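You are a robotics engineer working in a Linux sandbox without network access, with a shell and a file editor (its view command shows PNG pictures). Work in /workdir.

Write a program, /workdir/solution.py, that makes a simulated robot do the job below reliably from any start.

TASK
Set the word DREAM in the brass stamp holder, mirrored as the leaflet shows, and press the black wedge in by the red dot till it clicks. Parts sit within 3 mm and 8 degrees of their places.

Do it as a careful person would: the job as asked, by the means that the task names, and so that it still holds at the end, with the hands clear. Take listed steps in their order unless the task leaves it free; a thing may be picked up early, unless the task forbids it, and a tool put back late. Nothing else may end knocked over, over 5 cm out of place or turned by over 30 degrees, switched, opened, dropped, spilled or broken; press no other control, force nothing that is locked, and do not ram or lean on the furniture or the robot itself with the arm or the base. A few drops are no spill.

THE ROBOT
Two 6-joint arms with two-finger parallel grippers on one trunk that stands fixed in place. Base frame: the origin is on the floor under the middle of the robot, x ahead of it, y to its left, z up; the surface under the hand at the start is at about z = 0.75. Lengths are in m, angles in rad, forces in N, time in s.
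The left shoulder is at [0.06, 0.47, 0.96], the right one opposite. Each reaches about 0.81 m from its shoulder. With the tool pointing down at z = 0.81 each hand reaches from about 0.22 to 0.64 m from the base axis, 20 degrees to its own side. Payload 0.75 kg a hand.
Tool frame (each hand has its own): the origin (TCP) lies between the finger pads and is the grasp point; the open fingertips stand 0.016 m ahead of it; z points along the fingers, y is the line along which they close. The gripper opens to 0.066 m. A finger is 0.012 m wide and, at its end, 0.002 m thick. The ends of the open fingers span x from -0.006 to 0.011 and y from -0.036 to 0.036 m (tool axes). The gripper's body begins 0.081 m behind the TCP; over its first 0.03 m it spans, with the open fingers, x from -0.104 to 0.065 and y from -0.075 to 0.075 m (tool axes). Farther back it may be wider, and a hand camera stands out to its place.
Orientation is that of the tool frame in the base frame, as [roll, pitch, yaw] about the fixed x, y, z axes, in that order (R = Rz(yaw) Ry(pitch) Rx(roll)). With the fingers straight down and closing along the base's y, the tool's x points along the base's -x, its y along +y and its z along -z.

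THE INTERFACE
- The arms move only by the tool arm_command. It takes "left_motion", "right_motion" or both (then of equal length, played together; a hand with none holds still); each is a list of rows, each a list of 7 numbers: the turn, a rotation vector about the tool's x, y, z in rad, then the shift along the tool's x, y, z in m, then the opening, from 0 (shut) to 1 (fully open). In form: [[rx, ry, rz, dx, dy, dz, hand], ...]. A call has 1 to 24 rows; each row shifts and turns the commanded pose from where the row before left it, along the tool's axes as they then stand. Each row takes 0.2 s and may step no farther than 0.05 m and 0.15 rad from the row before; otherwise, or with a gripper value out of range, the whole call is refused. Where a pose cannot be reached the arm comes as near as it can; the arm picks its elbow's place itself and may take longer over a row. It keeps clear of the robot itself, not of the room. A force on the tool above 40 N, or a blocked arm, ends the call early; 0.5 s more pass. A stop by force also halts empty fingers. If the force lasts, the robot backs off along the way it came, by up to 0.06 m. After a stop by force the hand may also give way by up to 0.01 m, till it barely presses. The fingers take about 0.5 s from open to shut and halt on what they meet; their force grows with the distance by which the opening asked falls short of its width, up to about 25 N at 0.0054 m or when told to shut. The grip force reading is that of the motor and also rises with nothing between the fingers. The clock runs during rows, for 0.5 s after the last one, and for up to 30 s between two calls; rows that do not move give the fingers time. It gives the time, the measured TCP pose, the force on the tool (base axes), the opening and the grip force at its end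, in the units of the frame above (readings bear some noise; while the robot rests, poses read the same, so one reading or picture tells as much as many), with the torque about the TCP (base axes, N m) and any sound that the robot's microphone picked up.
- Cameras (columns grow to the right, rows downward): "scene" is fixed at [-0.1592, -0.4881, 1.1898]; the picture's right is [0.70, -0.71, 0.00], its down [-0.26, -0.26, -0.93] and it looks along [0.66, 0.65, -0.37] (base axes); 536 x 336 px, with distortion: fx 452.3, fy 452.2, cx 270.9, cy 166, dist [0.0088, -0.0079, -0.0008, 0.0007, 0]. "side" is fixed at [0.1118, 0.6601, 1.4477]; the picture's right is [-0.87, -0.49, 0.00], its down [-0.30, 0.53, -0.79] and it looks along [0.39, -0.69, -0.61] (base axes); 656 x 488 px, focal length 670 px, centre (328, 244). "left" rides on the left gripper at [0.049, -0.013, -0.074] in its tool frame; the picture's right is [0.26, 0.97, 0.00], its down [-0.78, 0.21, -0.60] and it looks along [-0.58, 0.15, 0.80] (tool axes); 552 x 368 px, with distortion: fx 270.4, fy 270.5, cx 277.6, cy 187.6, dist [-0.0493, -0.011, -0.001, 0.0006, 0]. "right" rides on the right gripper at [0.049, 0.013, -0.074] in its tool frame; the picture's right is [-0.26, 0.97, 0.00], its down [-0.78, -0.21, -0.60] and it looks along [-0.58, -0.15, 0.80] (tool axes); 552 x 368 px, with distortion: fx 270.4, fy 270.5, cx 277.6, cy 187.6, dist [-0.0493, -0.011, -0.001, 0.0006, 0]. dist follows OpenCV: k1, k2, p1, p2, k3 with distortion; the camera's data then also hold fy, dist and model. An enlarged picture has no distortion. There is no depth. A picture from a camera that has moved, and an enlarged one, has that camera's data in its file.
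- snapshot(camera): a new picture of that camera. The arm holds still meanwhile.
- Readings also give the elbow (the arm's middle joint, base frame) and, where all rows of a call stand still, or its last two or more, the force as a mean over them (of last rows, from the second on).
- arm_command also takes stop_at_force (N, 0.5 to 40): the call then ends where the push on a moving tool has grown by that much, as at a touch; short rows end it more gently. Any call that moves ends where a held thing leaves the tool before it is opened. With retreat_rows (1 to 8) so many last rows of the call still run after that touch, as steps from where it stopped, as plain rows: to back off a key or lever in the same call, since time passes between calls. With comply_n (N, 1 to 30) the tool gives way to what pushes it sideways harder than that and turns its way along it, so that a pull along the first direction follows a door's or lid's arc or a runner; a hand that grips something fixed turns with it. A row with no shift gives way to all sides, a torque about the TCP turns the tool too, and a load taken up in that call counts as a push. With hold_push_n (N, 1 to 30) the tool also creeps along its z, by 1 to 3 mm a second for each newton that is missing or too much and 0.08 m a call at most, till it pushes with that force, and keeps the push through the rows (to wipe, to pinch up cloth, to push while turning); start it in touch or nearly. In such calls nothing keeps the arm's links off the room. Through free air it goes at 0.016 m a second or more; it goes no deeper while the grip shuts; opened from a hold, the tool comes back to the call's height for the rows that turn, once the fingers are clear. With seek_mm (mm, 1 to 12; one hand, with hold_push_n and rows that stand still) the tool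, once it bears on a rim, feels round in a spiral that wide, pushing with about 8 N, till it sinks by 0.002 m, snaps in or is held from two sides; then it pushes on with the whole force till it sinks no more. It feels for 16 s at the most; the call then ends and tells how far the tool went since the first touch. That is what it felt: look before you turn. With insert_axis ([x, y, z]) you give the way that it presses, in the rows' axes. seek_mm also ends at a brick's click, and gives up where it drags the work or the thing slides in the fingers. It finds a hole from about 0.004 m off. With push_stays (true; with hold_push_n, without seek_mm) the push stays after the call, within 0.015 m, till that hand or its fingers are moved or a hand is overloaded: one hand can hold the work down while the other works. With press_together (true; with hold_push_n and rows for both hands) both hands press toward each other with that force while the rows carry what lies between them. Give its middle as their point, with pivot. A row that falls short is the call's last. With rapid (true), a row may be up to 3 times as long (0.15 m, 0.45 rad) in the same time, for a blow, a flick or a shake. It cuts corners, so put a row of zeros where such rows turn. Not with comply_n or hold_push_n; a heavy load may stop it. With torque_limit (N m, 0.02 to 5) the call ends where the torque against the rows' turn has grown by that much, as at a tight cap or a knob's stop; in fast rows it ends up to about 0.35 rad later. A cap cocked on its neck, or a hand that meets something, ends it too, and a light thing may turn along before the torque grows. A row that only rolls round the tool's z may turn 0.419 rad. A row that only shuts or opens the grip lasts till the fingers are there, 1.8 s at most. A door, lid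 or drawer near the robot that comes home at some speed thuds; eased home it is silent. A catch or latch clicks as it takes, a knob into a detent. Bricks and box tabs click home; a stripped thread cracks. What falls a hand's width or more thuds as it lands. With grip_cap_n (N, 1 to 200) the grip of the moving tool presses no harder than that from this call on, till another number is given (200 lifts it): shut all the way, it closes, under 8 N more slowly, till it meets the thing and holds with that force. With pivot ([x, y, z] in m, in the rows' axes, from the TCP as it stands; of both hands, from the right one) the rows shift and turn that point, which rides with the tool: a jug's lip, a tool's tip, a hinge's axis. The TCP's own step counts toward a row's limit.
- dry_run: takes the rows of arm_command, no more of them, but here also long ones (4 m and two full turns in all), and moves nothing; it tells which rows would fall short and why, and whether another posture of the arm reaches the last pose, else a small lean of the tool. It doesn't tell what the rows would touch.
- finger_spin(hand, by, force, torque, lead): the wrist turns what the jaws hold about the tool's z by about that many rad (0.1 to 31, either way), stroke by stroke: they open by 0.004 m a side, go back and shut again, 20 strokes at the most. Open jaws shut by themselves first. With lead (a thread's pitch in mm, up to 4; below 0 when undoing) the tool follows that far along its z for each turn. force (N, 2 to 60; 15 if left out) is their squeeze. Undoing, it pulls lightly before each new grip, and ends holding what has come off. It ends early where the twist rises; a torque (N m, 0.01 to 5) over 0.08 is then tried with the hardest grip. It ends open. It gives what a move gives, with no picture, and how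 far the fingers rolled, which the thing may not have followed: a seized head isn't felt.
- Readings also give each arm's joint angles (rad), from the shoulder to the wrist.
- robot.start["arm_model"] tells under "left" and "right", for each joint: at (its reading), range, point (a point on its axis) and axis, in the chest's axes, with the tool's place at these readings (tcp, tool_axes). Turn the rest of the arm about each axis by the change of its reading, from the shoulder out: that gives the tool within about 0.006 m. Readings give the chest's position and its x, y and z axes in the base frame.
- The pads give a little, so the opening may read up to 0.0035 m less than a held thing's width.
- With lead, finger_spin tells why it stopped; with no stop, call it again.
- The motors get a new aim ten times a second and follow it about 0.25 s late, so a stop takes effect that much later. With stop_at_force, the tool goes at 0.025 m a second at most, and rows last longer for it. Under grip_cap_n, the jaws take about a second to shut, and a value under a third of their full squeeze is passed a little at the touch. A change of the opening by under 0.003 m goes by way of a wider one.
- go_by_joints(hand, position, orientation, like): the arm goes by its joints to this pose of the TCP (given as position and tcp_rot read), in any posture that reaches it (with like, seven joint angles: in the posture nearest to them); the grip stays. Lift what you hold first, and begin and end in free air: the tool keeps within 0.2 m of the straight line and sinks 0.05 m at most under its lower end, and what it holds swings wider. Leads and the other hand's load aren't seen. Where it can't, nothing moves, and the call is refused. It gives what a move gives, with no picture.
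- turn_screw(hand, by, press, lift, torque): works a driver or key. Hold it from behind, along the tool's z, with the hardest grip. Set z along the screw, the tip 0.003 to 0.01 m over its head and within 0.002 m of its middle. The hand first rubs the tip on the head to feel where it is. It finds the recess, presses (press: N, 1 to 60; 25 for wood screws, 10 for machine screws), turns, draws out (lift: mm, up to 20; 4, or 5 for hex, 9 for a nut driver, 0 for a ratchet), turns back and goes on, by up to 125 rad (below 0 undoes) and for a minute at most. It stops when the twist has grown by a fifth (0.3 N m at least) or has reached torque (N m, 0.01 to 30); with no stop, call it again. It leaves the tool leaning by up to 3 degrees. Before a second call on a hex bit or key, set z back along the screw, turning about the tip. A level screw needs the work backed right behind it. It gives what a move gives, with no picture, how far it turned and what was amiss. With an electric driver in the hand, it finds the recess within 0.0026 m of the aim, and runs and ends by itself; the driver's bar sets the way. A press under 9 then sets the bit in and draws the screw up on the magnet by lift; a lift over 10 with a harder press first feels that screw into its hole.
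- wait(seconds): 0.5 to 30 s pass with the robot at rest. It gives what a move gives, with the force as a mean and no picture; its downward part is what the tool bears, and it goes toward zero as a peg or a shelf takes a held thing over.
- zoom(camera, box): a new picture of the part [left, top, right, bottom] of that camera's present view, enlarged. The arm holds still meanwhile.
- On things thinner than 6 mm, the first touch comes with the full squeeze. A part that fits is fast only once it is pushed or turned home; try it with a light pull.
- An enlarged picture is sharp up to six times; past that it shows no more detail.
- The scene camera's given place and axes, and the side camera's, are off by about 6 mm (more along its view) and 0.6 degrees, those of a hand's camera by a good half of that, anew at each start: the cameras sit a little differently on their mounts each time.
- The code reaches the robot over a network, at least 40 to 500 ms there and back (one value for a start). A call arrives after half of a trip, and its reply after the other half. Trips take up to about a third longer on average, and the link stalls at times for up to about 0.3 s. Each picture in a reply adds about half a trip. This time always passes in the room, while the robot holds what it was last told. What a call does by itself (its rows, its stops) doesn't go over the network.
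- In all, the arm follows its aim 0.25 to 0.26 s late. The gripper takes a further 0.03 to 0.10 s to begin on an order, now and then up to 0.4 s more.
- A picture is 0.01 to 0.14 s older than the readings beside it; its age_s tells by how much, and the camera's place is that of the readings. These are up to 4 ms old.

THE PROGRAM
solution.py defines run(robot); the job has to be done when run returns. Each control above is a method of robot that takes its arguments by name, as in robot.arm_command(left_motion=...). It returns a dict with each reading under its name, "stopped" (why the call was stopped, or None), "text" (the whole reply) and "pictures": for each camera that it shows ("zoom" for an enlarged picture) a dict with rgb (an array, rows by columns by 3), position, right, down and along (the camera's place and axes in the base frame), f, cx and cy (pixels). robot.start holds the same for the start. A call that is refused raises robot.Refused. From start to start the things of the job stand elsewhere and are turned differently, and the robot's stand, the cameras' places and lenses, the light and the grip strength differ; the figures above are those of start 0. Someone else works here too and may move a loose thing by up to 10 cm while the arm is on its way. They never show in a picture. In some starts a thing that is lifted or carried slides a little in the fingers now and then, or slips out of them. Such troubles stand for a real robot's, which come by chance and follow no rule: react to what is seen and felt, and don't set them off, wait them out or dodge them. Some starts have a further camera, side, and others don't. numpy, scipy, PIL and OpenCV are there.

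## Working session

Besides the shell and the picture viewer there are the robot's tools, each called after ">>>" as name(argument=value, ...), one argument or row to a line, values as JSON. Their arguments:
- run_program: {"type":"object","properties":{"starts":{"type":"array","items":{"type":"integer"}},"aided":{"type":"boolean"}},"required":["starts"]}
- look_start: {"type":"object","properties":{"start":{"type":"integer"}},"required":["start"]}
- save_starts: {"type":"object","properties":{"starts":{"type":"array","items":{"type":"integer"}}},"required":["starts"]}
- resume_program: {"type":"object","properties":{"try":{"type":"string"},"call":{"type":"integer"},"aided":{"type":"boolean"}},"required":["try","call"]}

Start 0 reads:
time_s: 0.0
left_position: [0.2726, 0.0978, 1.0795]
left_tcp_rot: [3.123, -0.011, 3.138]
left_contact_force: [-0.2, 0.2, 0.5]
left_moment: [-0.02, -0.01, 0.0]
left_finger_gap: 0.066
left_grasp_force: 0.0
left_joint angles: [1.051, 0.267, 0.0, 1.152, 0.0, 1.745, 1.047]
left_elbow: [0.128, 0.3509, 1.234]
right_position: [0.3257, -0.1373, 1.0511]
right_tcp_rot: [-3.124, -0.012, -3.138]
right_contact_force: [0.0, -1.3, 0.5]
right_moment: [0.0, 0.0, 0.0]
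right_finger_gap: 0.066
right_grasp_force: 0.1
right_joint angles: [0.897, 0.244, 0.0, 1.279, -0.002, 1.641, 0.894]
right_elbow: [0.141, -0.368, 1.237]
chest position: [-0.0, 0.0002, 0.96]
chest axes: [[1.0, 0.0, 0.0], [0.0, 1.0, 0.0], [0.0, 0.0, 1.0]]
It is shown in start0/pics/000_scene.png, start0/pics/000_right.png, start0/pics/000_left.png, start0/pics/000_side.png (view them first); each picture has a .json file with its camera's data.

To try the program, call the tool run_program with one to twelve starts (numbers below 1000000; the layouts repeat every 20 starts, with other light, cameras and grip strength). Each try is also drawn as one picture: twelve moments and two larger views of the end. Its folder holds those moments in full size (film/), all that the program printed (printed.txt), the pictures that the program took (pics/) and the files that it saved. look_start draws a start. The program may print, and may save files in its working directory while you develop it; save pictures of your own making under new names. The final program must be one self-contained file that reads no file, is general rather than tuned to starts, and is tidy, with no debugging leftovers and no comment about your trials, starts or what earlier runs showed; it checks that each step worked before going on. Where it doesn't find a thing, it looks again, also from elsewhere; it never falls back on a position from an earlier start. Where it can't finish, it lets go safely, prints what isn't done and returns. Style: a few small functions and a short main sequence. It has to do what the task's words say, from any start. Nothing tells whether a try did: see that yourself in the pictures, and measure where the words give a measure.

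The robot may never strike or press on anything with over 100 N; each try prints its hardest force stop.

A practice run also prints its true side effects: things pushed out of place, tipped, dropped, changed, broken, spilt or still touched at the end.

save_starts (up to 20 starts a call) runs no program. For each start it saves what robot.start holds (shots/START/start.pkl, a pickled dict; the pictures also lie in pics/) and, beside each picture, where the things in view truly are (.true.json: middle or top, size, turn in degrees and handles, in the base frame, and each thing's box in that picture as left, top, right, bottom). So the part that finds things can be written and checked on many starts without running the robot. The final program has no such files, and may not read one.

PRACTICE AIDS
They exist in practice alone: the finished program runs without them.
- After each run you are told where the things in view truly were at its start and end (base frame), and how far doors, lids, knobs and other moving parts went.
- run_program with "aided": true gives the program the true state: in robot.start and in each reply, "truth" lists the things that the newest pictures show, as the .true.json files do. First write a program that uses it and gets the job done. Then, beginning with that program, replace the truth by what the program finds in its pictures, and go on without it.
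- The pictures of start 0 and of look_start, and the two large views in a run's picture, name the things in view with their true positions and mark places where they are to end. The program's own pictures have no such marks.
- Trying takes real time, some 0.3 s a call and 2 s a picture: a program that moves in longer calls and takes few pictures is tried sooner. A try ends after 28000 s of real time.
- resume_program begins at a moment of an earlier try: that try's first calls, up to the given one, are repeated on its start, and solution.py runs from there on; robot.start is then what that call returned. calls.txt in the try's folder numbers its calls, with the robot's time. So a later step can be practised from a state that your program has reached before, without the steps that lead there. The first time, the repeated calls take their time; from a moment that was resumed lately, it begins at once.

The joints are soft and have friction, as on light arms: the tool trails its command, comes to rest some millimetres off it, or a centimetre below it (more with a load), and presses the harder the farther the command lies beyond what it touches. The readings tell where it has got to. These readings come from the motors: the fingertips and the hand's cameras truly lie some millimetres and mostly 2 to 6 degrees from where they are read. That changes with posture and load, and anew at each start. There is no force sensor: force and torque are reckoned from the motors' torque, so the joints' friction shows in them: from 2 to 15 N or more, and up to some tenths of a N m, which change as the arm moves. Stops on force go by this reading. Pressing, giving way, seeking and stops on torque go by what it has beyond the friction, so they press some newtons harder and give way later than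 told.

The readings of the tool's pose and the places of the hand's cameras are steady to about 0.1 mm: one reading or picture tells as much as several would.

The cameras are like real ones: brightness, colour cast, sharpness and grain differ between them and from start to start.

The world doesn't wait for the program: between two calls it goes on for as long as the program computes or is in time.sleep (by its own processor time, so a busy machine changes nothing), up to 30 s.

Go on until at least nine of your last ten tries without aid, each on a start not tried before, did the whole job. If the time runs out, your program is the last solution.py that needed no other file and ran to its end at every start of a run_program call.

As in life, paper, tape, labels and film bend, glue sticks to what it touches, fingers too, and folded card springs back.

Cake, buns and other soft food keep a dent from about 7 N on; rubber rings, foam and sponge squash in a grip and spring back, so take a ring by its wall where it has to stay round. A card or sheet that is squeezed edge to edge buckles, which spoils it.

```bash
cd /workdir; ls -laR . | head -60; cat start0/pics/*.json; nproc; free -g; python3 -c "import cv2, scipy, numpy; print(cv2.__version__, scipy.__version__, numpy.__version__)"
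```

```text
.:
total 16
drwxr-xr-x  4 agent agent 4096 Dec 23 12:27 .
drwxr-xr-x 22 root  root  4096 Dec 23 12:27 ..
drwxr-xr-x  2 agent agent 4096 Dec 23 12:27 pics
drwxr-xr-x  3 agent agent 4096 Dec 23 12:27 start0

./pics:
total 8
drwxr-xr-x 2 agent agent 4096 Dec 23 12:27 .
drwxr-xr-x 4 agent agent 4096 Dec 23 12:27 ..

./start0:
total 12
drwxr-xr-x 3 agent agent 4096 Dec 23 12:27 .
drwxr-xr-x 4 agent agent 4096 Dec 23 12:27 ..
drwxr-xr-x 2 agent agent 4096 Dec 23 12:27 pics

./start0/pics:
total 1444
drwxr-xr-x 2 agent agent   4096 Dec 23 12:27 .
drwxr-xr-x 3 agent agent   4096 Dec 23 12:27 ..
-rw-r--r-- 1 agent agent    276 Jan  1  1970 000_left.json
-rw-r--r-- 1 agent agent 315646 Jan  1  1970 000_left.png
-rw-r--r-- 1 agent agent    276 Jan  1  1970 000_right.json
-rw-r--r-- 1 agent agent 299898 Jan  1  1970 000_right.png
-rw-r--r-- 1 agent agent    277 Jan  1  1970 000_scene.json
-rw-r--r-- 1 agent agent 305484 Jan  1  1970 000_scene.png
-rw-r--r-- 1 agent agent    198 Jan  1  1970 000_side.json
-rw-r--r-- 1 agent agent 521963 Jan  1  1970 000_side.png
{"position": [0.2238, 0.0837, 1.1526], "right": [-0.2524, 0.9674, 0.0202], "down": [0.7817, 0.1915, 0.5936], "along": [0.5703, 0.1656, -0.8046], "f": 270.4, "cx": 277.6, "cy": 187.6, "fy": 270.5, "dist": [-0.0493, -0.011, -0.001, 0.0006, 0], "model": "radial", "age_s": 0.041}{"position": [0.2781, -0.1226, 1.125], "right": [0.2521, 0.9675, -0.021], "down": [0.7828, -0.1911, 0.5922], "along": [0.569, -0.1658, -0.8055], "f": 270.4, "cx": 277.6, "cy": 187.6, "fy": 270.5, "dist": [-0.0493, -0.011, -0.001, 0.0006, 0], "model": "radial", "age_s": 0.035}{"position": [-0.1592, -0.4881, 1.1898], "right": [0.6993, -0.7148, 0.0], "down": [-0.2637, -0.2579, -0.9295], "along": [0.6644, 0.65, -0.3689], "f": 452.3, "cx": 270.9,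 "cy": 166.0, "fy": 452.2, "dist": [0.0088, -0.0079, -0.0008, 0.0007, 0], "model": "radial", "age_s": 0.065}{"position": [0.1118, 0.6601, 1.4477], "right": [-0.8704, -0.4924, 0.0], "down": [-0.299, 0.5285, -0.7946], "along": [0.3913, -0.6916, -0.6072], "f": 670.4, "cx": 328.0, "cy": 244.0, "age_s": 0.094}2
               total        used        free      shared  buff/cache   available
Mem:               3           0           3           0           0           3
Swap:              0           0           0
4.12.0 1.16.1 2.3.5
```

View /workdir/start0/pics/000_scene.png

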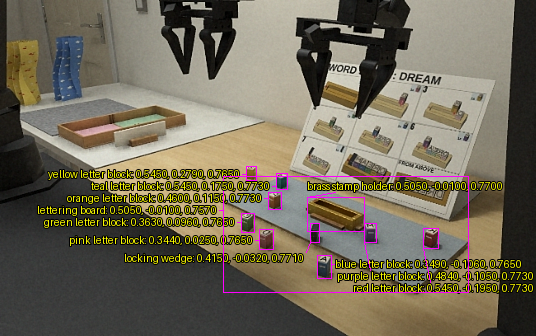

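View /workdir/start0/pics/000_right.png

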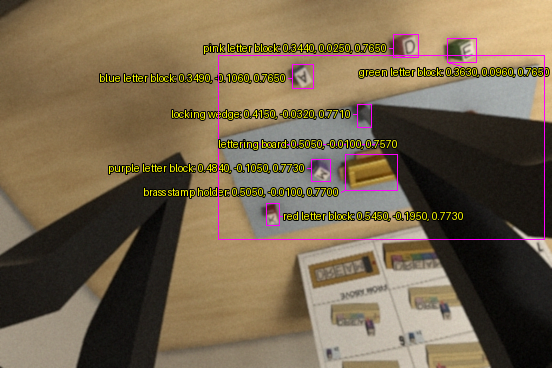

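View /workdir/start0/pics/000_left.png

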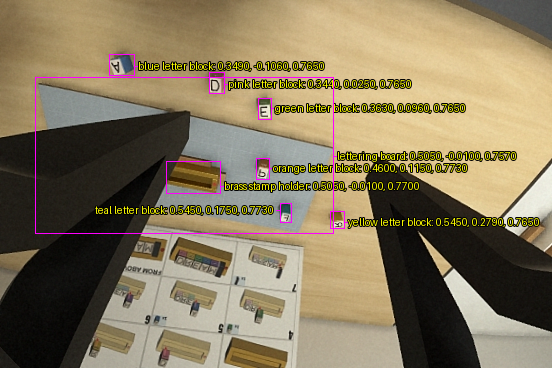

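View /workdir/start0/pics/000_side.png

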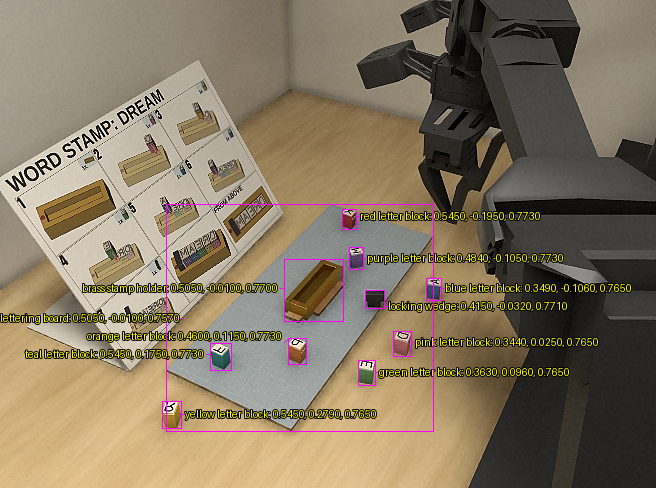

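>>> save_starts(
  starts=[0,1,2,3,4,5,6,7,8,9,10,11,12,13,14,15,16,17,18,19],
)

```text
shots/0: start.pkl, pics/000_scene.true.json, pics/000_right.true.json, pics/000_left.true.json, pics/000_side.true.json
shots/1: start.pkl, pics/000_scene.true.json, pics/000_right.true.json, pics/000_left.true.json, pics/000_side.true.json
shots/2: start.pkl, pics/000_scene.true.json, pics/000_right.true.json, pics/000_left.true.json, pics/000_side.true.json
shots/3: start.pkl, pics/000_scene.true.json, pics/000_right.true.json, pics/000_left.true.json, pics/000_side.true.json
shots/4: start.pkl, pics/000_scene.true.json, pics/000_right.true.json, pics/000_left.true.json, pics/000_side.true.json
shots/5: start.pkl, pics/000_scene.true.json, pics/000_right.true.json, pics/000_left.true.json, pics/000_side.true.json
shots/6: start.pkl, pics/000_scene.true.json, pics/000_right.true.json, pics/000_left.true.json, pics/000_side.true.json
shots/7: start.pkl, pics/000_scene.true.json, pics/000_right.true.json, pics/000_left.true.json, pics/000_side.true.json
shots/8: start.pkl, pics/000_scene.true.json, pics/000_right.true.json, pics/000_left.true.json, pics/000_side.true.json
shots/9: start.pkl, pics/000_scene.true.json, pics/000_right.true.json, pics/000_left.true.json, pics/000_side.true.json
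shots/10: start.pkl, pics/000_scene.true.json, pics/000_right.true.json, pics/000_left.true.json, pics/000_side.true.json
shots/11: start.pkl, pics/000_scene.true.json, pics/000_right.true.json, pics/000_left.true.json, pics/000_side.true.json
shots/12: start.pkl, pics/000_scene.true.json, pics/000_right.true.json, pics/000_left.true.json, pics/000_side.true.json
shots/13: start.pkl, pics/000_scene.true.json, pics/000_right.true.json, pics/000_left.true.json, pics/000_side.true.json
shots/14: start.pkl, pics/000_scene.true.json, pics/000_right.true.json, pics/000_left.true.json, pics/000_side.true.json
shots/15: start.pkl, pics/000_scene.true.json, pics/000_right.true.json, pics/000_left.true.json, pics/000_side.true.json
shots/16: start.pkl, pics/000_scene.true.json, pics/000_right.true.json, pics/000_left.true.json, pics/000_side.true.json
shots/17: start.pkl, pics/000_scene.true.json, pics/000_right.true.json, pics/000_left.true.json, pics/000_side.true.json
shots/18: start.pkl, pics/000_scene.true.json, pics/000_right.true.json, pics/000_left.true.json, pics/000_side.true.json
shots/19: start.pkl, pics/000_scene.true.json, pics/000_right.true.json, pics/000_left.true.json, pics/000_side.true.json
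```

```bash
cd /workdir; ls -R shots/0; cat shots/0/pics/000_scene.true.json; echo; python3 -c "
import pickle, numpy as np
s=pickle.load(open('shots/0/start.pkl','rb'))
def show(d,ind=0):
    for k,v in d.items():
        if isinstance(v,dict): print(' '*ind+k); show(v,ind+2)
        elif isinstance(v,np.ndarray): print(' '*ind+k, v.shape, v.dtype)
        else: print(' '*ind+k, repr(v))
show(s)
"
```

```text
shots/0:
pics
start.pkl

shots/0/pics:
000_left.json
000_left.png
000_left.true.json
000_right.json
000_right.png
000_right.true.json
000_scene.json
000_scene.png
000_scene.true.json
000_side.json
000_side.png
000_side.true.json
{"time_s": 0.0, "things": [{"name": "pink letter block", "centre": [0.344, 0.025, 0.765], "size": [0.016, 0.02, 0.03], "yaw": -82.0, "tilt": 0, "foot_top_z": [0.75, 0.78], "box": [259, 229, 273, 249]}, {"name": "yellow letter block", "centre": [0.545, 0.279, 0.765], "size": [0.016, 0.02, 0.03], "yaw": 24.0, "tilt": 0, "foot_top_z": [0.75, 0.78], "box": [246, 166, 256, 180]}, {"name": "green letter block", "centre": [0.363, 0.096, 0.765], "size": [0.016, 0.02, 0.03], "yaw": -74.0, "tilt": 0, "foot_top_z": [0.75, 0.78], "box": [241, 213, 254, 232]}, {"name": "blue letter block", "centre": [0.349, -0.106, 0.765], "size": [0.016, 0.02, 0.03], "yaw": -71.0, "tilt": 0, "foot_top_z": [0.75, 0.78], "box": [317, 255, 331, 278]}, {"name": "purple letter block", "centre": [0.484, -0.105, 0.773], "size": [0.016, 0.02, 0.03], "yaw": -45.0, "tilt": 0, "foot_top_z": [0.758, 0.788], "box": [364, 223, 376, 242]}, {"name": "locking wedge", "centre": [0.415, -0.032, 0.771], "size": [0.011, 0.028, 0.027], "yaw": -61.0, "tilt": 0, "foot_top_z": [0.758, 0.785], "box": [310, 223, 319, 242]}, {"name": "orange letter block", "centre": [0.46, 0.115, 0.773], "size":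 [0.016, 0.02, 0.03], "yaw": -90.0, "tilt": 0, "foot_top_z": [0.758, 0.788], "box": [268, 192, 281, 209]}, {"name": "red letter block", "centre": [0.545, -0.195, 0.773], "size": [0.016, 0.02, 0.03], "yaw": -90.0, "tilt": 0, "foot_top_z": [0.758, 0.788], "box": [423, 228, 438, 248]}, {"name": "brass stamp holder", "centre": [0.505, -0.01, 0.77], "size": [0.112, 0.039, 0.024], "yaw": -90.0, "tilt": 0, "foot_top_z": [0.758, 0.782], "box": [307, 197, 364, 231]}, {"name": "lettering board", "centre": [0.505, -0.01, 0.757], "size": [0.46, 0.2, 0.015], "yaw": -90.0, "tilt": 0, "foot_top_z": [0.75, 0.765], "box": [223, 176, 468, 292]}, {"name": "teal letter block", "centre": [0.545, 0.175, 0.773], "size": [0.016, 0.02, 0.03], "yaw": 90.0, "tilt": 0, "foot_top_z": [0.758, 0.788], "box": [276, 173, 287, 189]}]}
stopped None
text 'time_s: 0.0\nleft_position: [0.2726, 0.0978, 1.0795]\nleft_tcp_rot: [3.123, -0.011, 3.138]\nleft_contact_force: [-0.2, 0.2, 0.5]\nleft_moment: [-0.02, -0.01, 0.0]\nleft_finger_gap: 0.066\nleft_grasp_force: 0.0\nleft_joint angles: [1.051, 0.267, 0.0, 1.152, 0.0, 1.745, 1.047]\nleft_elbow: [0.128, 0.3509, 1.234]\nright_position: [0.3257, -0.1373, 1.0511]\nright_tcp_rot: [-3.124, -0.012, -3.138]\nright_contact_force: [0.0, -1.3, 0.5]\nright_moment: [0.0, 0.0, 0.0]\nright_finger_gap: 0.066\nright_grasp_force: 0.1\nright_joint angles: [0.897, 0.244, 0.0, 1.279, -0.002, 1.641, 0.894]\nright_elbow: [0.141, -0.368, 1.237]\nchest position: [-0.0, 0.0002, 0.96]\nchest axes: [[1.0, 0.0, 0.0], [0.0, 1.0, 0.0], [0.0, 0.0, 1.0]]'
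time_s 0.0
left_position [0.2726, 0.0978, 1.0795]
left_tcp_rot [3.123, -0.011, 3.138]
left_contact_force [-0.2, 0.2, 0.5]
left_moment [-0.02, -0.01, 0.0]
left_finger_gap 0.066
left_grasp_force 0.0
left_joint angles [1.051, 0.267, 0.0, 1.152, 0.0, 1.745, 1.047]
left_elbow [0.128, 0.3509, 1.234]
right_position [0.3257, -0.1373, 1.0511]
right_tcp_rot [-3.124, -0.012, -3.138]
right_contact_force [0.0, -1.3, 0.5]
right_moment [0.0, 0.0, 0.0]
right_finger_gap 0.066
right_grasp_force 0.1
right_joint angles [0.897, 0.244, 0.0, 1.279, -0.002, 1.641, 0.894]
right_elbow [0.141, -0.368, 1.237]
chest position [-0.0, 0.0002, 0.96]
chest axes [[1.0, 0.0, 0.0], [0.0, 1.0, 0.0], [0.0, 0.0, 1.0]]
pictures
  scene
    position (3,) float64
    right (3,) float64
    down (3,) float64
    along (3,) float64
    f 452.3
    cx 270.9
    cy 166.0
    fy 452.2
    dist (5,) float64
    model 'radial'
    age_s 0.065
    rgb (336, 536, 3) uint8
  right
    position (3,) float64
    right (3,) float64
    down (3,) float64
    along (3,) float64
    f 270.4
    cx 277.6
    cy 187.6
    fy 270.5
    dist (5,) float64
    model 'radial'
    age_s 0.035
    rgb (368, 552, 3) uint8
  left
    position (3,) float64
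    right (3,) float64
    down (3,) float64
    along (3,) float64
    f 270.4
    cx 277.6
    cy 187.6
    fy 270.5
    dist (5,) float64
    model 'radial'
    age_s 0.041
    rgb (368, 552, 3) uint8
  side
    position (3,) float64
    right (3,) float64
    down (3,) float64
    along (3,) float64
    f 670.4
    cx 328.0
    cy 244.0
    age_s 0.094
    rgb (488, 656, 3) uint8
arm_model
  left
    at [1.05139, 0.26721, 0.0, 1.15139, 0.00035, 1.7455, 1.04737]
    range [[-3.05433, 3.05433], [-1.81514, 1.22173], [0.0, 0.0], [0.03491, 3.10669], [-3.05433, 3.05433], [-1.8326, 2.19911], [-3.05433, 3.05433]]
    point [[0.06, 0.47, -0.048], [0.06, 0.47, 0.0], [0.06, 0.47, 0.0], [0.1278, 0.3514, 0.2736], [0.2259, 0.1797, 0.3039], [0.275, 0.0939, 0.3191], [0.2738, 0.096, 0.2144]]
    axis [[0.0, 0.0, -1.0], [0.8681, 0.4963, 0.0], [0.0, 0.0, 0.0], [0.8681, 0.4963, 0.0], [-0.4906, 0.8581, -0.1516], [0.8682, 0.4963, -0.0003], [0.0114, -0.0194, 0.9997]]
    slides [False, False, False, False, False, False, False]
    tcp [0.2728, 0.0978, 0.1194]
    tool_axes [[-0.9999, 0.0032, 0.0107], [0.0034, 0.9998, 0.0194], [-0.0106, 0.0194, -0.9998]]
  right
    at [0.8978, 0.24452, 0.0, 1.27898, -0.00087, 1.63991, 0.89308]
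    range [[-3.05433, 3.05433], [-1.81514, 1.22173], [0.0, 0.0], [0.03491, 3.10669], [-3.05433, 3.05433], [-1.8326, 2.19911], [-3.05433, 3.05433]]
    point [[0.06, -0.47, -0.0481], [0.06, -0.47, 0.0], [0.06, -0.47, 0.0], [0.1413, -0.368, 0.2767], [0.2658, -0.2118, 0.2861], [0.3281, -0.1337, 0.2909], [0.3267, -0.1356, 0.1861]]
    axis [[0.0, 0.0, 1.0], [-0.7819, 0.6234, 0.0], [0.0, 0.0, 0.0], [-0.7819, 0.6234, 0.0], [0.6227, 0.7811, 0.0473], [-0.7819, 0.6234, -0.0009], [-0.0129, -0.0176, -0.9998]]
    slides [False, False, False, False, False, False, False]
    tcp [0.3256, -0.1372, 0.0912]
    tool_axes [[-0.9999, -0.0038, 0.0122], [-0.004, 0.9998, -0.0176], [-0.0121, -0.0176, -0.9998]]
```

```bash
cd /workdir; mkdir -p dev view; cat > dev/truth.py <<'E'
import json,glob,pickle
def truth(s):
    d={}
    for f in glob.glob(f'/workdir/shots/{s}/pics/*.true.json'):
        for t in json.load(open(f))['things']:
            d.setdefault(t['name'],t)
    return d
if __name__=='__main__':
    for s in range(20):
        st=pickle.load(open(f'/workdir/shots/{s}/start.pkl','rb'))
        print('--',s,list(st['pictures']), st['left_position'],st['right_position'], st['chest position'])
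        for n,t in sorted(truth(s).items()):
            print('  %-22s'%n,t['centre'],t['size'],t['yaw'],t['tilt'],t['foot_top_z'],{k:v for k,v in t.items() if k not in('name','centre','size','yaw','tilt','foot_top_z','box')} or '')
E
python3 dev/truth.py
```

```text
-- 0 ['scene', 'right', 'left', 'side'] [0.2726, 0.0978, 1.0795] [0.3257, -0.1373, 1.0511] [-0.0, 0.0002, 0.96]
  blue letter block      [0.349, -0.106, 0.765] [0.016, 0.02, 0.03] -71.0 0 [0.75, 0.78] 
  brass stamp holder     [0.505, -0.01, 0.77] [0.112, 0.039, 0.024] -90.0 0 [0.758, 0.782] 
  green letter block     [0.363, 0.096, 0.765] [0.016, 0.02, 0.03] -74.0 0 [0.75, 0.78] 
  lettering board        [0.505, -0.01, 0.757] [0.46, 0.2, 0.015] -90.0 0 [0.75, 0.765] 
  locking wedge          [0.415, -0.032, 0.771] [0.011, 0.028, 0.027] -61.0 0 [0.758, 0.785] 
  orange letter block    [0.46, 0.115, 0.773] [0.016, 0.02, 0.03] -90.0 0 [0.758, 0.788] 
  pink letter block      [0.344, 0.025, 0.765] [0.016, 0.02, 0.03] -82.0 0 [0.75, 0.78] 
  purple letter block    [0.484, -0.105, 0.773] [0.016, 0.02, 0.03] -45.0 0 [0.758, 0.788] 
  red letter block       [0.545, -0.195, 0.773] [0.016, 0.02, 0.03] -90.0 0 [0.758, 0.788] 
  teal letter block      [0.545, 0.175, 0.773] [0.016, 0.02, 0.03] 90.0 0 [0.758, 0.788] 
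  yellow letter block    [0.545, 0.279, 0.765] [0.016, 0.02, 0.03] 24.0 0 [0.75, 0.78] 
-- 1 ['scene', 'right', 'left', 'side'] [0.2866, 0.0401, 1.0539] [0.3589, -0.2132, 1.0409] [-0.0002, -0.0001, 0.9601]
  blue letter block      [0.44, -0.134, 0.773] [0.016, 0.02, 0.03] -35.0 0 [0.758, 0.788] 
  brass stamp holder     [0.505, -0.11, 0.77] [0.112, 0.039, 0.024] -90.0 0 [0.758, 0.782] 
  green letter block     [0.437, -0.276, 0.773] [0.016, 0.02, 0.03] -156.0 0 [0.758, 0.788] 
  lettering board        [0.505, -0.11, 0.757] [0.46, 0.2, 0.015] -90.0 0 [0.75, 0.765] 
  locking wedge          [0.327, -0.206, 0.763] [0.011, 0.028, 0.027] -148.0 0 [0.75, 0.777] 
  orange letter block    [0.46, 0.015, 0.773] [0.016, 0.02, 0.03] -90.0 0 [0.758, 0.788] 
  pink letter block      [0.452, -0.026, 0.773] [0.016, 0.02, 0.03] 125.0 0 [0.758, 0.788] 
  purple letter block    [0.539, 0.01, 0.773] [0.016, 0.02, 0.03] -175.0 0 [0.758, 0.788] 
  red letter block       [0.545, -0.295, 0.773] [0.016, 0.02, 0.03] -90.0 0 [0.758, 0.788] 
  stamp leaflet          [0.74, -0.174, 0.883] [0.42, 0.193, 0.265] -85.0 0 [0.75, 1.015] 
  teal letter block      [0.545, 0.075, 0.773] [0.016, 0.02, 0.03] 90.0 0 [0.758, 0.788] 
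  yellow letter block    [0.562, 0.154, 0.765] [0.016, 0.02, 0.03] -168.0 0 [0.75, 0.78] 
-- 2 ['scene', 'right', 'left', 'side'] [0.2744, 0.0948, 1.0611] [0.3726, -0.1879, 1.0147] [-0.0, 0.0, 0.9599]
  blue letter block      [0.316, 0.206, 0.765] [0.016, 0.02, 0.03] 6.0 0 [0.75, 0.78] 
  brass stamp holder     [0.505, -0.06, 0.77] [0.112, 0.039, 0.024] -90.0 0 [0.758, 0.782] 
  green letter block     [0.468, -0.344, 0.765] [0.016, 0.02, 0.03] 13.0 0 [0.75, 0.78] 
  lettering board        [0.505, -0.06, 0.757] [0.46, 0.2, 0.015] -90.0 0 [0.75, 0.765] 
  locking wedge          [0.41, 0.025, 0.771] [0.011, 0.028, 0.027] -23.0 0 [0.758, 0.785] 
  orange letter block    [0.46, 0.065, 0.773] [0.016, 0.02, 0.03] -90.0 0 [0.758, 0.788] 
  pink letter block      [0.559, 0.086, 0.773] [0.016, 0.02, 0.03] 36.0 0 [0.758, 0.788] 
  purple letter block    [0.418, 0.085, 0.773] [0.016, 0.02, 0.03] 130.0 0 [0.758, 0.788] 
  red letter block       [0.545, -0.245, 0.773] [0.016, 0.02, 0.03] -90.0 0 [0.758, 0.788] 
  stamp leaflet          [0.771, -0.164, 0.883] [0.42, 0.193, 0.265] -83.0 0 [0.75, 1.015] 
  teal letter block      [0.545, 0.125, 0.773] [0.016, 0.02, 0.03] 90.0 0 [0.758, 0.788] 
  yellow letter block    [0.5, 0.168, 0.773] [0.016, 0.02, 0.03] -90.0 0 [0.758, 0.788] 
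-- 3 ['scene', 'right', 'left', 'side'] [0.3497, 0.0473, 1.0224] [0.3769, -0.3239, 1.0001] [-0.0001, 0.0001, 0.9599]
  blue letter block      [0.636, 0.113, 0.765] [0.016, 0.02, 0.03] 120.0 0 [0.75, 0.78] 
  brass stamp holder     [0.505, -0.01, 0.77] [0.112, 0.039, 0.024] -90.0 0 [0.758, 0.782] 
  green letter block     [0.502, -0.26, 0.765] [0.016, 0.02, 0.03] -96.0 0 [0.75, 0.78] 
  lettering board        [0.505, -0.01, 0.757] [0.46, 0.2, 0.015] -90.0 0 [0.75, 0.765] 
  locking wedge          [0.322, -0.058, 0.763] [0.011, 0.028, 0.027] -142.0 0 [0.75, 0.777] 
  orange letter block    [0.46, 0.115, 0.773] [0.016, 0.02, 0.03] -90.0 0 [0.758, 0.788] 
  pink letter block      [0.367, -0.182, 0.765] [0.016, 0.02, 0.03] 64.0 0 [0.75, 0.78] 
  purple letter block    [0.41, -0.124, 0.773] [0.016, 0.02, 0.03] -124.0 0 [0.758, 0.788] 
  red letter block       [0.545, -0.195, 0.773] [0.016, 0.02, 0.03] -90.0 0 [0.758, 0.788] 
  teal letter block      [0.545, 0.175, 0.773] [0.016, 0.02, 0.03] 90.0 0 [0.758, 0.788] 
  yellow letter block    [0.378, 0.061, 0.76] [0.016, 0.02, 0.03] -100.0 90 [0.75, 0.77] 
-- 4 ['scene', 'right', 'left', 'side'] [0.2865, 0.0354, 1.0344] [0.3298, -0.2571, 1.0637] [-0.0, 0.0002, 0.96]
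  blue letter block      [0.418, -0.126, 0.773] [0.016, 0.02, 0.03] 38.0 0 [0.758, 0.788] 
  brass stamp holder     [0.505, -0.01, 0.77] [0.112, 0.039, 0.024] -90.0 0 [0.758, 0.782] 
  green letter block     [0.369, 0.059, 0.765] [0.016, 0.02, 0.03] -153.0 0 [0.75, 0.78] 
  lettering board        [0.505, -0.01, 0.757] [0.46, 0.2, 0.015] -90.0 0 [0.75, 0.765] 
  locking wedge          [0.438, 0.068, 0.771] [0.011, 0.028, 0.027] 124.0 0 [0.758, 0.785] 
  orange letter block    [0.46, 0.115, 0.773] [0.016, 0.02, 0.03] -90.0 0 [0.758, 0.788] 
  pink letter block      [0.354, -0.089, 0.765] [0.016, 0.02, 0.03] 165.0 0 [0.75, 0.78] 
  purple letter block    [0.523, -0.299, 0.765] [0.016, 0.02, 0.03] -82.0 0 [0.75, 0.78] 
  red letter block       [0.545, -0.195, 0.773] [0.016, 0.02, 0.03] -90.0 0 [0.758, 0.788] 
  teal letter block      [0.545, 0.175, 0.773] [0.016, 0.02, 0.03] 90.0 0 [0.758, 0.788] 
  yellow letter block    [0.597, 0.171, 0.773] [0.016, 0.02, 0.03] -135.0 0 [0.758, 0.788] 
-- 5 ['scene', 'right', 'left', 'side'] [0.2742, 0.092, 1.0583] [0.307, -0.1759, 1.0926] [0.0, -0.0001, 0.96]
  blue letter block      [0.576, -0.022, 0.773] [0.016, 0.02, 0.03] -61.0 0 [0.758, 0.788] 
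  brass stamp holder     [0.505, -0.01, 0.77] [0.112, 0.039, 0.024] -90.0 0 [0.758, 0.782] 
  green letter block     [0.412, 0.024, 0.773] [0.016, 0.02, 0.03] -104.0 0 [0.758, 0.788] 
  lettering board        [0.505, -0.01, 0.757] [0.46, 0.2, 0.015] -90.0 0 [0.75, 0.765] 
  locking wedge          [0.356, -0.064, 0.763] [0.011, 0.028, 0.027] 94.0 0 [0.75, 0.777] 
  orange letter block    [0.46, 0.115, 0.773] [0.016, 0.02, 0.03] -90.0 0 [0.758, 0.788] 
  pink letter block      [0.417, -0.292, 0.765] [0.016, 0.02, 0.03] -37.0 0 [0.75, 0.78] 
  purple letter block    [0.432, -0.017, 0.773] [0.016, 0.02, 0.03] -174.0 0 [0.758, 0.788] 
  red letter block       [0.545, -0.195, 0.773] [0.016, 0.02, 0.03] -90.0 0 [0.758, 0.788] 
  teal letter block      [0.545, 0.175, 0.773] [0.016, 0.02, 0.03] 90.0 0 [0.758, 0.788] 
  yellow letter block    [0.467, -0.106, 0.773] [0.016, 0.02, 0.03] 66.0 0 [0.758, 0.788] 
-- 6 ['scene', 'right', 'left', 'side'] [0.3313, 0.1234, 1.0508] [0.3064, -0.1765, 1.0904] [-0.0001, -0.0, 0.9599]
  blue letter block      [0.43, -0.085, 0.76] [0.016, 0.02, 0.03] -81.0 90 [0.75, 0.77] 
  brass stamp holder     [0.555, -0.06, 0.77] [0.112, 0.039, 0.024] -90.0 0 [0.758, 0.782] 
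  green letter block     [0.418, 0.074, 0.765] [0.016, 0.02, 0.03] -93.0 0 [0.75, 0.78] 
  lettering board        [0.555, -0.06, 0.757] [0.46, 0.2, 0.015] -90.0 0 [0.75, 0.765] 
  locking wedge          [0.473, -0.15, 0.771] [0.011, 0.028, 0.027] -71.0 0 [0.758, 0.785] 
  orange letter block    [0.51, 0.065, 0.773] [0.016, 0.02, 0.03] -90.0 0 [0.758, 0.788] 
  pink letter block      [0.396, -0.011, 0.765] [0.016, 0.02, 0.03] -137.0 0 [0.75, 0.78] 
  purple letter block    [0.55, -0.17, 0.773] [0.016, 0.02, 0.03] -167.0 0 [0.758, 0.788] 
  red letter block       [0.595, -0.245, 0.773] [0.016, 0.02, 0.03] -90.0 0 [0.758, 0.788] 
  teal letter block      [0.595, 0.125, 0.773] [0.016, 0.02, 0.03] 90.0 0 [0.758, 0.788] 
  yellow letter block    [0.678, -0.212, 0.765] [0.016, 0.02, 0.03] 66.0 0 [0.75, 0.78] 
-- 7 ['scene', 'right', 'left', 'side'] [0.3505, 0.0403, 0.9692] [0.329, -0.2581, 1.0956] [0.0, -0.0, 0.96]
  blue letter block      [0.39, 0.069, 0.765] [0.016, 0.02, 0.03] -134.0 0 [0.75, 0.78] 
  brass stamp holder     [0.505, -0.11, 0.77] [0.112, 0.039, 0.024] -90.0 0 [0.758, 0.782] 
  green letter block     [0.601, -0.253, 0.773] [0.016, 0.02, 0.03] -48.0 0 [0.758, 0.788] 
  lettering board        [0.505, -0.11, 0.757] [0.46, 0.2, 0.015] -90.0 0 [0.75, 0.765] 
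  locking wedge          [0.329, -0.186, 0.763] [0.011, 0.028, 0.027] 66.0 0 [0.75, 0.777] 
  orange letter block    [0.46, 0.015, 0.773] [0.016, 0.02, 0.03] -90.0 0 [0.758, 0.788] 
  pink letter block      [0.437, -0.08, 0.773] [0.016, 0.02, 0.03] -94.0 0 [0.758, 0.788] 
  purple letter block    [0.538, 0.016, 0.773] [0.016, 0.02, 0.03] 65.0 0 [0.758, 0.788] 
  red letter block       [0.545, -0.295, 0.773] [0.016, 0.02, 0.03] -90.0 0 [0.758, 0.788] 
  stamp leaflet          [0.778, -0.014, 0.883] [0.42, 0.193, 0.265] -81.0 0 [0.75, 1.015] 
  teal letter block      [0.545, 0.075, 0.773] [0.016, 0.02, 0.03] 90.0 0 [0.758, 0.788] 
  yellow letter block    [0.526, -0.198, 0.773] [0.016, 0.02, 0.03] -26.0 0 [0.758, 0.788] 
-- 8 ['scene', 'right', 'left', 'side'] [0.3474, 0.0603, 1.0142] [0.4308, -0.4113, 1.0862] [0.0001, -0.0001, 0.96]
  blue letter block      [0.434, 0.078, 0.773] [0.016, 0.02, 0.03] 141.0 0 [0.758, 0.788] 
  brass stamp holder     [0.505, -0.01, 0.77] [0.112, 0.039, 0.024] -90.0 0 [0.758, 0.782] 
  green letter block     [0.5, -0.121, 0.773] [0.016, 0.02, 0.03] -3.0 0 [0.758, 0.788] 
  lettering board        [0.505, -0.01, 0.757] [0.46, 0.2, 0.015] -90.0 0 [0.75, 0.765] 
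  locking wedge          [0.342, -0.021, 0.763] [0.011, 0.028, 0.027] 5.0 0 [0.75, 0.777] 
  orange letter block    [0.46, 0.115, 0.773] [0.016, 0.02, 0.03] -90.0 0 [0.758, 0.788] 
  pink letter block      [0.429, -0.141, 0.773] [0.016, 0.02, 0.03] 150.0 0 [0.758, 0.788] 
  purple letter block    [0.443, -0.232, 0.773] [0.016, 0.02, 0.03] -25.0 0 [0.758, 0.788] 
  red letter block       [0.545, -0.195, 0.773] [0.016, 0.02, 0.03] -90.0 0 [0.758, 0.788] 
  stamp leaflet          [0.762, 0.103, 0.883] [0.42, 0.193, 0.265] -98.0 0 [0.75, 1.015] 
  teal letter block      [0.545, 0.175, 0.773] [0.016, 0.02, 0.03] 90.0 0 [0.758, 0.788] 
  yellow letter block    [0.545, -0.11, 0.773] [0.016, 0.02, 0.03] 68.0 0 [0.758, 0.788] 
-- 9 ['scene', 'right', 'left', 'side'] [0.3388, 0.0993, 0.9707] [0.3164, -0.1592, 1.051] [-0.0001, -0.0001, 0.96]
  blue letter block      [0.387, 0.178, 0.765] [0.016, 0.02, 0.03] 89.0 0 [0.75, 0.78] 
  brass stamp holder     [0.505, -0.01, 0.77] [0.112, 0.039, 0.024] -90.0 0 [0.758, 0.782] 
  green letter block     [0.497, 0.136, 0.773] [0.016, 0.02, 0.03] 161.0 0 [0.758, 0.788] 
  lettering board        [0.505, -0.01, 0.757] [0.46, 0.2, 0.015] -90.0 0 [0.75, 0.765] 
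  locking wedge          [0.333, -0.112, 0.763] [0.011, 0.028, 0.027] 74.0 0 [0.75, 0.777] 
  orange letter block    [0.46, 0.115, 0.773] [0.016, 0.02, 0.03] -90.0 0 [0.758, 0.788] 
  pink letter block      [0.632, -0.094, 0.765] [0.016, 0.02, 0.03] -14.0 0 [0.75, 0.78] 
  purple letter block    [0.598, -0.275, 0.765] [0.016, 0.02, 0.03] 71.0 0 [0.75, 0.78] 
  red letter block       [0.545, -0.195, 0.773] [0.016, 0.02, 0.03] -90.0 0 [0.758, 0.788] 
  teal letter block      [0.545, 0.175, 0.773] [0.016, 0.02, 0.03] 90.0 0 [0.758, 0.788] 
  yellow letter block    [0.47, -0.125, 0.773] [0.016, 0.02, 0.03] -129.0 0 [0.758, 0.788] 
-- 10 ['scene', 'right', 'left', 'side'] [0.3204, 0.1519, 1.0657] [0.3239, -0.1405, 1.0286] [0.0, -0.0001, 0.96]
  blue letter block      [0.456, 0.036, 0.773] [0.016, 0.02, 0.03] -164.0 0 [0.758, 0.788] 
  brass stamp holder     [0.505, -0.01, 0.77] [0.112, 0.039, 0.024] -90.0 0 [0.758, 0.782] 
  green letter block     [0.484, -0.146, 0.773] [0.016, 0.02, 0.03] 5.0 0 [0.758, 0.788] 
  lettering board        [0.505, -0.01, 0.757] [0.46, 0.2, 0.015] -90.0 0 [0.75, 0.765] 
  locking wedge          [0.468, -0.097, 0.771] [0.011, 0.028, 0.027] -159.0 0 [0.758, 0.785] 
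  orange letter block    [0.46, 0.115, 0.773] [0.016, 0.02, 0.03] -90.0 0 [0.758, 0.788] 
  pink letter block      [0.327, -0.047, 0.765] [0.016, 0.02, 0.03] -24.0 0 [0.75, 0.78] 
  purple letter block    [0.532, 0.14, 0.773] [0.016, 0.02, 0.03] -9.0 0 [0.758, 0.788] 
  red letter block       [0.545, -0.195, 0.773] [0.016, 0.02, 0.03] -90.0 0 [0.758, 0.788] 
  teal letter block      [0.545, 0.175, 0.773] [0.016, 0.02, 0.03] 90.0 0 [0.758, 0.788] 
  yellow letter block    [0.408, -0.13, 0.773] [0.016, 0.02, 0.03] -151.0 0 [0.758, 0.788] 
-- 11 ['scene', 'right', 'left', 'side'] [0.341, 0.0899, 1.0028] [0.3485, -0.2299, 1.0186] [-0.0, -0.0002, 0.9601]
  blue letter block      [0.354, -0.154, 0.765] [0.016, 0.02, 0.03] -108.0 0 [0.75, 0.78] 
  brass stamp holder     [0.505, -0.01, 0.77] [0.112, 0.039, 0.024] -90.0 0 [0.758, 0.782] 
  green letter block     [0.553, -0.229, 0.773] [0.016, 0.02, 0.03] -150.0 0 [0.758, 0.788] 
  lettering board        [0.505, -0.01, 0.757] [0.46, 0.2, 0.015] -90.0 0 [0.75, 0.765] 
  locking wedge          [0.452, -0.052, 0.771] [0.011, 0.028, 0.027] 32.0 0 [0.758, 0.785] 
  orange letter block    [0.46, 0.115, 0.773] [0.016, 0.02, 0.03] -90.0 0 [0.758, 0.788] 
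  pink letter block      [0.57, -0.024, 0.773] [0.016, 0.02, 0.03] -166.0 0 [0.758, 0.788] 
  purple letter block    [0.362, -0.047, 0.765] [0.016, 0.02, 0.03] 25.0 0 [0.75, 0.78] 
  red letter block       [0.545, -0.195, 0.773] [0.016, 0.02, 0.03] -90.0 0 [0.758, 0.788] 
  stamp leaflet          [0.745, 0.045, 0.883] [0.42, 0.193, 0.265] -94.0 0 [0.75, 1.015] 
  teal letter block      [0.545, 0.175, 0.773] [0.016, 0.02, 0.03] 90.0 0 [0.758, 0.788] 
  yellow letter block    [0.447, 0.067, 0.773] [0.016, 0.02, 0.03] 2.0 0 [0.758, 0.788] 
-- 12 ['scene', 'right', 'left', 'side'] [0.3427, 0.0836, 0.9699] [0.3206, -0.1481, 1.01] [0.0001, -0.0001, 0.96]
  blue letter block      [0.386, -0.086, 0.765] [0.016, 0.02, 0.03] 177.0 0 [0.75, 0.78] 
  brass stamp holder     [0.505, -0.01, 0.77] [0.112, 0.039, 0.024] -90.0 0 [0.758, 0.782] 
  green letter block     [0.635, 0.168, 0.758] [0.016, 0.02, 0.03] 167.0 90 [0.75, 0.766] 
  lettering board        [0.505, -0.01, 0.757] [0.46, 0.2, 0.015] -90.0 0 [0.75, 0.765] 
  locking wedge          [0.454, 0.023, 0.771] [0.011, 0.028, 0.027] 17.0 0 [0.758, 0.785] 
  orange letter block    [0.46, 0.115, 0.773] [0.016, 0.02, 0.03] -90.0 0 [0.758, 0.788] 
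  pink letter block      [0.568, -0.236, 0.773] [0.016, 0.02, 0.03] -138.0 0 [0.758, 0.788] 
  purple letter block    [0.342, -0.074, 0.765] [0.016, 0.02, 0.03] -131.0 0 [0.75, 0.78] 
  red letter block       [0.545, -0.195, 0.773] [0.016, 0.02, 0.03] -90.0 0 [0.758, 0.788] 
  stamp leaflet          [0.77, 0.003, 0.883] [0.42, 0.193, 0.265] -101.0 0 [0.75, 1.015] 
  teal letter block      [0.545, 0.175, 0.773] [0.016, 0.02, 0.03] 90.0 0 [0.758, 0.788] 
  yellow letter block    [0.426, -0.137, 0.773] [0.016, 0.02, 0.03] -90.0 0 [0.758, 0.788] 
-- 13 ['scene', 'right', 'left', 'side'] [0.275, 0.0907, 1.0793] [0.4175, -0.3139, 1.0333] [-0.0001, 0.0001, 0.96]
  blue letter block      [0.364, -0.178, 0.765] [0.016, 0.02, 0.03] -152.0 0 [0.75, 0.78] 
  brass stamp holder     [0.505, -0.06, 0.77] [0.112, 0.039, 0.024] -90.0 0 [0.758, 0.782] 
  green letter block     [0.427, -0.194, 0.773] [0.016, 0.02, 0.03] 128.0 0 [0.758, 0.788] 
  lettering board        [0.505, -0.06, 0.757] [0.46, 0.2, 0.015] -90.0 0 [0.75, 0.765] 
  locking wedge          [0.418, -0.02, 0.771] [0.011, 0.028, 0.027] 61.0 0 [0.758, 0.785] 
  orange letter block    [0.46, 0.065, 0.773] [0.016, 0.02, 0.03] -90.0 0 [0.758, 0.788] 
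  pink letter block      [0.601, -0.144, 0.773] [0.016, 0.02, 0.03] -139.0 0 [0.758, 0.788] 
  purple letter block    [0.349, 0.11, 0.765] [0.016, 0.02, 0.03] 175.0 0 [0.75, 0.78] 
  red letter block       [0.545, -0.245, 0.773] [0.016, 0.02, 0.03] -90.0 0 [0.758, 0.788] 
  teal letter block      [0.545, 0.125, 0.773] [0.016, 0.02, 0.03] 90.0 0 [0.758, 0.788] 
  yellow letter block    [0.542, -0.207, 0.773] [0.016, 0.02, 0.03] -64.0 0 [0.758, 0.788] 
-- 14 ['scene', 'right', 'left', 'side'] [0.3801, 0.1718, 0.9712] [0.334, -0.1135, 1.0352] [0.0001, 0.0001, 0.9599]
  blue letter block      [0.42, 0.112, 0.758] [0.016, 0.02, 0.03] -18.0 90 [0.75, 0.766] 
  brass stamp holder     [0.555, -0.06, 0.77] [0.112, 0.039, 0.024] -90.0 0 [0.758, 0.782] 
  green letter block     [0.431, 0.021, 0.765] [0.016, 0.02, 0.03] -6.0 0 [0.75, 0.78] 
  lettering board        [0.555, -0.06, 0.757] [0.46, 0.2, 0.015] -90.0 0 [0.75, 0.765] 
  locking wedge          [0.379, -0.129, 0.763] [0.011, 0.028, 0.027] 28.0 0 [0.75, 0.777] 
  orange letter block    [0.51, 0.065, 0.773] [0.016, 0.02, 0.03] -90.0 0 [0.758, 0.788] 
  pink letter block      [0.438, 0.058, 0.765] [0.016, 0.02, 0.03] -85.0 0 [0.75, 0.78] 
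  purple letter block    [0.602, 0.034, 0.773] [0.016, 0.02, 0.03] -18.0 0 [0.758, 0.788] 
  red letter block       [0.595, -0.245, 0.773] [0.016, 0.02, 0.03] -90.0 0 [0.758, 0.788] 
  teal letter block      [0.595, 0.125, 0.773] [0.016, 0.02, 0.03] 90.0 0 [0.758, 0.788] 
  yellow letter block    [0.461, -0.22, 0.773] [0.016, 0.02, 0.03] 95.0 0 [0.758, 0.788] 
-- 15 ['scene', 'right', 'left', 'side'] [0.2861, 0.0388, 1.0414] [0.392, -0.3305, 1.073] [0.0, -0.0002, 0.9601]
  blue letter block      [0.32, -0.024, 0.765] [0.016, 0.02, 0.03] -93.0 0 [0.75, 0.78] 
  brass stamp holder     [0.505, -0.01, 0.77] [0.112, 0.039, 0.024] -90.0 0 [0.758, 0.782] 
  green letter block     [0.515, -0.098, 0.773] [0.016, 0.02, 0.03] -143.0 0 [0.758, 0.788] 
  lettering board        [0.505, -0.01, 0.757] [0.46, 0.2, 0.015] -90.0 0 [0.75, 0.765] 
  locking wedge          [0.386, -0.024, 0.763] [0.011, 0.028, 0.027] -146.0 0 [0.75, 0.777] 
  orange letter block    [0.46, 0.115, 0.773] [0.016, 0.02, 0.03] -90.0 0 [0.758, 0.788] 
  pink letter block      [0.39, -0.187, 0.765] [0.016, 0.02, 0.03] -148.0 0 [0.75, 0.78] 
  purple letter block    [0.433, -0.091, 0.773] [0.016, 0.02, 0.03] -137.0 0 [0.758, 0.788] 
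  red letter block       [0.545, -0.195, 0.773] [0.016, 0.02, 0.03] -90.0 0 [0.758, 0.788] 
  teal letter block      [0.545, 0.175, 0.773] [0.016, 0.02, 0.03] 90.0 0 [0.758, 0.788] 
  yellow letter block    [0.377, -0.071, 0.765] [0.016, 0.02, 0.03] 99.0 0 [0.75, 0.78] 
-- 16 ['scene', 'right', 'left', 'side'] [0.3524, 0.0016, 0.9684] [0.3721, -0.2931, 1.0602] [-0.0001, 0.0, 0.96]
  blue letter block      [0.55, -0.044, 0.773] [0.016, 0.02, 0.03] -110.0 0 [0.758, 0.788] 
  brass stamp holder     [0.505, -0.01, 0.77] [0.112, 0.039, 0.024] -90.0 0 [0.758, 0.782] 
  green letter block     [0.366, -0.229, 0.765] [0.016, 0.02, 0.03] 34.0 0 [0.75, 0.78] 
  lettering board        [0.505, -0.01, 0.757] [0.46, 0.2, 0.015] -90.0 0 [0.75, 0.765] 
  locking wedge          [0.375, 0.005, 0.763] [0.011, 0.028, 0.027] -105.0 0 [0.75, 0.777] 
  orange letter block    [0.46, 0.115, 0.773] [0.016, 0.02, 0.03] -90.0 0 [0.758, 0.788] 
  pink letter block      [0.532, -0.26, 0.758] [0.016, 0.02, 0.03] 4.0 90 [0.75, 0.766] 
  purple letter block    [0.321, -0.07, 0.765] [0.016, 0.02, 0.03] 39.0 0 [0.75, 0.78] 
  red letter block       [0.545, -0.195, 0.773] [0.016, 0.02, 0.03] -90.0 0 [0.758, 0.788] 
  stamp leaflet          [0.777, 0.019, 0.883] [0.42, 0.193, 0.265] -100.0 0 [0.75, 1.015] 
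  teal letter block      [0.545, 0.175, 0.773] [0.016, 0.02, 0.03] 90.0 0 [0.758, 0.788] 
  yellow letter block    [0.512, 0.21, 0.773] [0.016, 0.02, 0.03] 59.0 0 [0.758, 0.788] 
-- 17 ['scene', 'right', 'left', 'side'] [0.3458, 0.0731, 1.0355] [0.3268, -0.2615, 1.1022] [0.0001, -0.0, 0.9601]
  blue letter block      [0.517, 0.199, 0.765] [0.016, 0.02, 0.03] -145.0 0 [0.75, 0.78] 
  brass stamp holder     [0.505, -0.11, 0.77] [0.112, 0.039, 0.024] -90.0 0 [0.758, 0.782] 
  green letter block     [0.368, -0.045, 0.765] [0.016, 0.02, 0.03] -99.0 0 [0.75, 0.78] 
  lettering board        [0.505, -0.11, 0.757] [0.46, 0.2, 0.015] -90.0 0 [0.75, 0.765] 
  locking wedge          [0.388, -0.169, 0.756] [0.011, 0.028, 0.027] 70.0 90 [0.75, 0.761] 
  orange letter block    [0.46, 0.015, 0.773] [0.016, 0.02, 0.03] -90.0 0 [0.758, 0.788] 
  pink letter block      [0.412, -0.209, 0.773] [0.016, 0.02, 0.03] 127.0 0 [0.758, 0.788] 
  purple letter block    [0.441, -0.158, 0.773] [0.016, 0.02, 0.03] -164.0 0 [0.758, 0.788] 
  red letter block       [0.545, -0.295, 0.773] [0.016, 0.02, 0.03] -90.0 0 [0.758, 0.788] 
  teal letter block      [0.545, 0.075, 0.773] [0.016, 0.02, 0.03] 90.0 0 [0.758, 0.788] 
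  yellow letter block    [0.326, -0.095, 0.765] [0.016, 0.02, 0.03] -102.0 0 [0.75, 0.78] 
-- 18 ['scene', 'right', 'left', 'side'] [0.3336, 0.1166, 1.0157] [0.3596, -0.2116, 1.0481] [-0.0, -0.0, 0.96]
  blue letter block      [0.497, 0.145, 0.773] [0.016, 0.02, 0.03] -108.0 0 [0.758, 0.788] 
  brass stamp holder     [0.505, -0.06, 0.77] [0.112, 0.039, 0.024] -90.0 0 [0.758, 0.782] 
  green letter block     [0.359, -0.064, 0.765] [0.016, 0.02, 0.03] 152.0 0 [0.75, 0.78] 
  lettering board        [0.505, -0.06, 0.757] [0.46, 0.2, 0.015] -90.0 0 [0.75, 0.765] 
  locking wedge          [0.353, 0.087, 0.763] [0.011, 0.028, 0.027] 100.0 0 [0.75, 0.777] 
  orange letter block    [0.46, 0.065, 0.773] [0.016, 0.02, 0.03] -90.0 0 [0.758, 0.788] 
  pink letter block      [0.357, -0.119, 0.765] [0.016, 0.02, 0.03] 114.0 0 [0.75, 0.78] 
  purple letter block    [0.304, 0.091, 0.765] [0.016, 0.02, 0.03] 39.0 0 [0.75, 0.78] 
  red letter block       [0.545, -0.245, 0.773] [0.016, 0.02, 0.03] -90.0 0 [0.758, 0.788] 
  teal letter block      [0.545, 0.125, 0.773] [0.016, 0.02, 0.03] 90.0 0 [0.758, 0.788] 
  yellow letter block    [0.624, -0.237, 0.758] [0.016, 0.02, 0.03] -14.0 90 [0.75, 0.766] 
-- 19 ['scene', 'right', 'left', 'side'] [0.2876, 0.0322, 1.0406] [0.4075, -0.3314, 1.0322] [0.0, -0.0, 0.96]
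  blue letter block      [0.312, 0.099, 0.765] [0.016, 0.02, 0.03] -91.0 0 [0.75, 0.78] 
  brass stamp holder     [0.505, -0.06, 0.77] [0.112, 0.039, 0.024] -90.0 0 [0.758, 0.782] 
  green letter block     [0.372, -0.173, 0.76] [0.016, 0.02, 0.03] -71.0 90 [0.75, 0.77] 
  lettering board        [0.505, -0.06, 0.757] [0.46, 0.2, 0.015] -90.0 0 [0.75, 0.765] 
  locking wedge          [0.418, -0.092, 0.771] [0.011, 0.028, 0.027] 6.0 0 [0.758, 0.785] 
  orange letter block    [0.46, 0.065, 0.773] [0.016, 0.02, 0.03] -90.0 0 [0.758, 0.788] 
  pink letter block      [0.346, -0.098, 0.765] [0.016, 0.02, 0.03] 140.0 0 [0.75, 0.78] 
  purple letter block    [0.348, -0.008, 0.765] [0.016, 0.02, 0.03] -50.0 0 [0.75, 0.78] 
  red letter block       [0.545, -0.245, 0.773] [0.016, 0.02, 0.03] -90.0 0 [0.758, 0.788] 
  teal letter block      [0.545, 0.125, 0.773] [0.016, 0.02, 0.03] 90.0 0 [0.758, 0.788] 
  yellow letter block    [0.6, -0.046, 0.773] [0.016, 0.02, 0.03] -103.0 0 [0.758, 0.788] 
```

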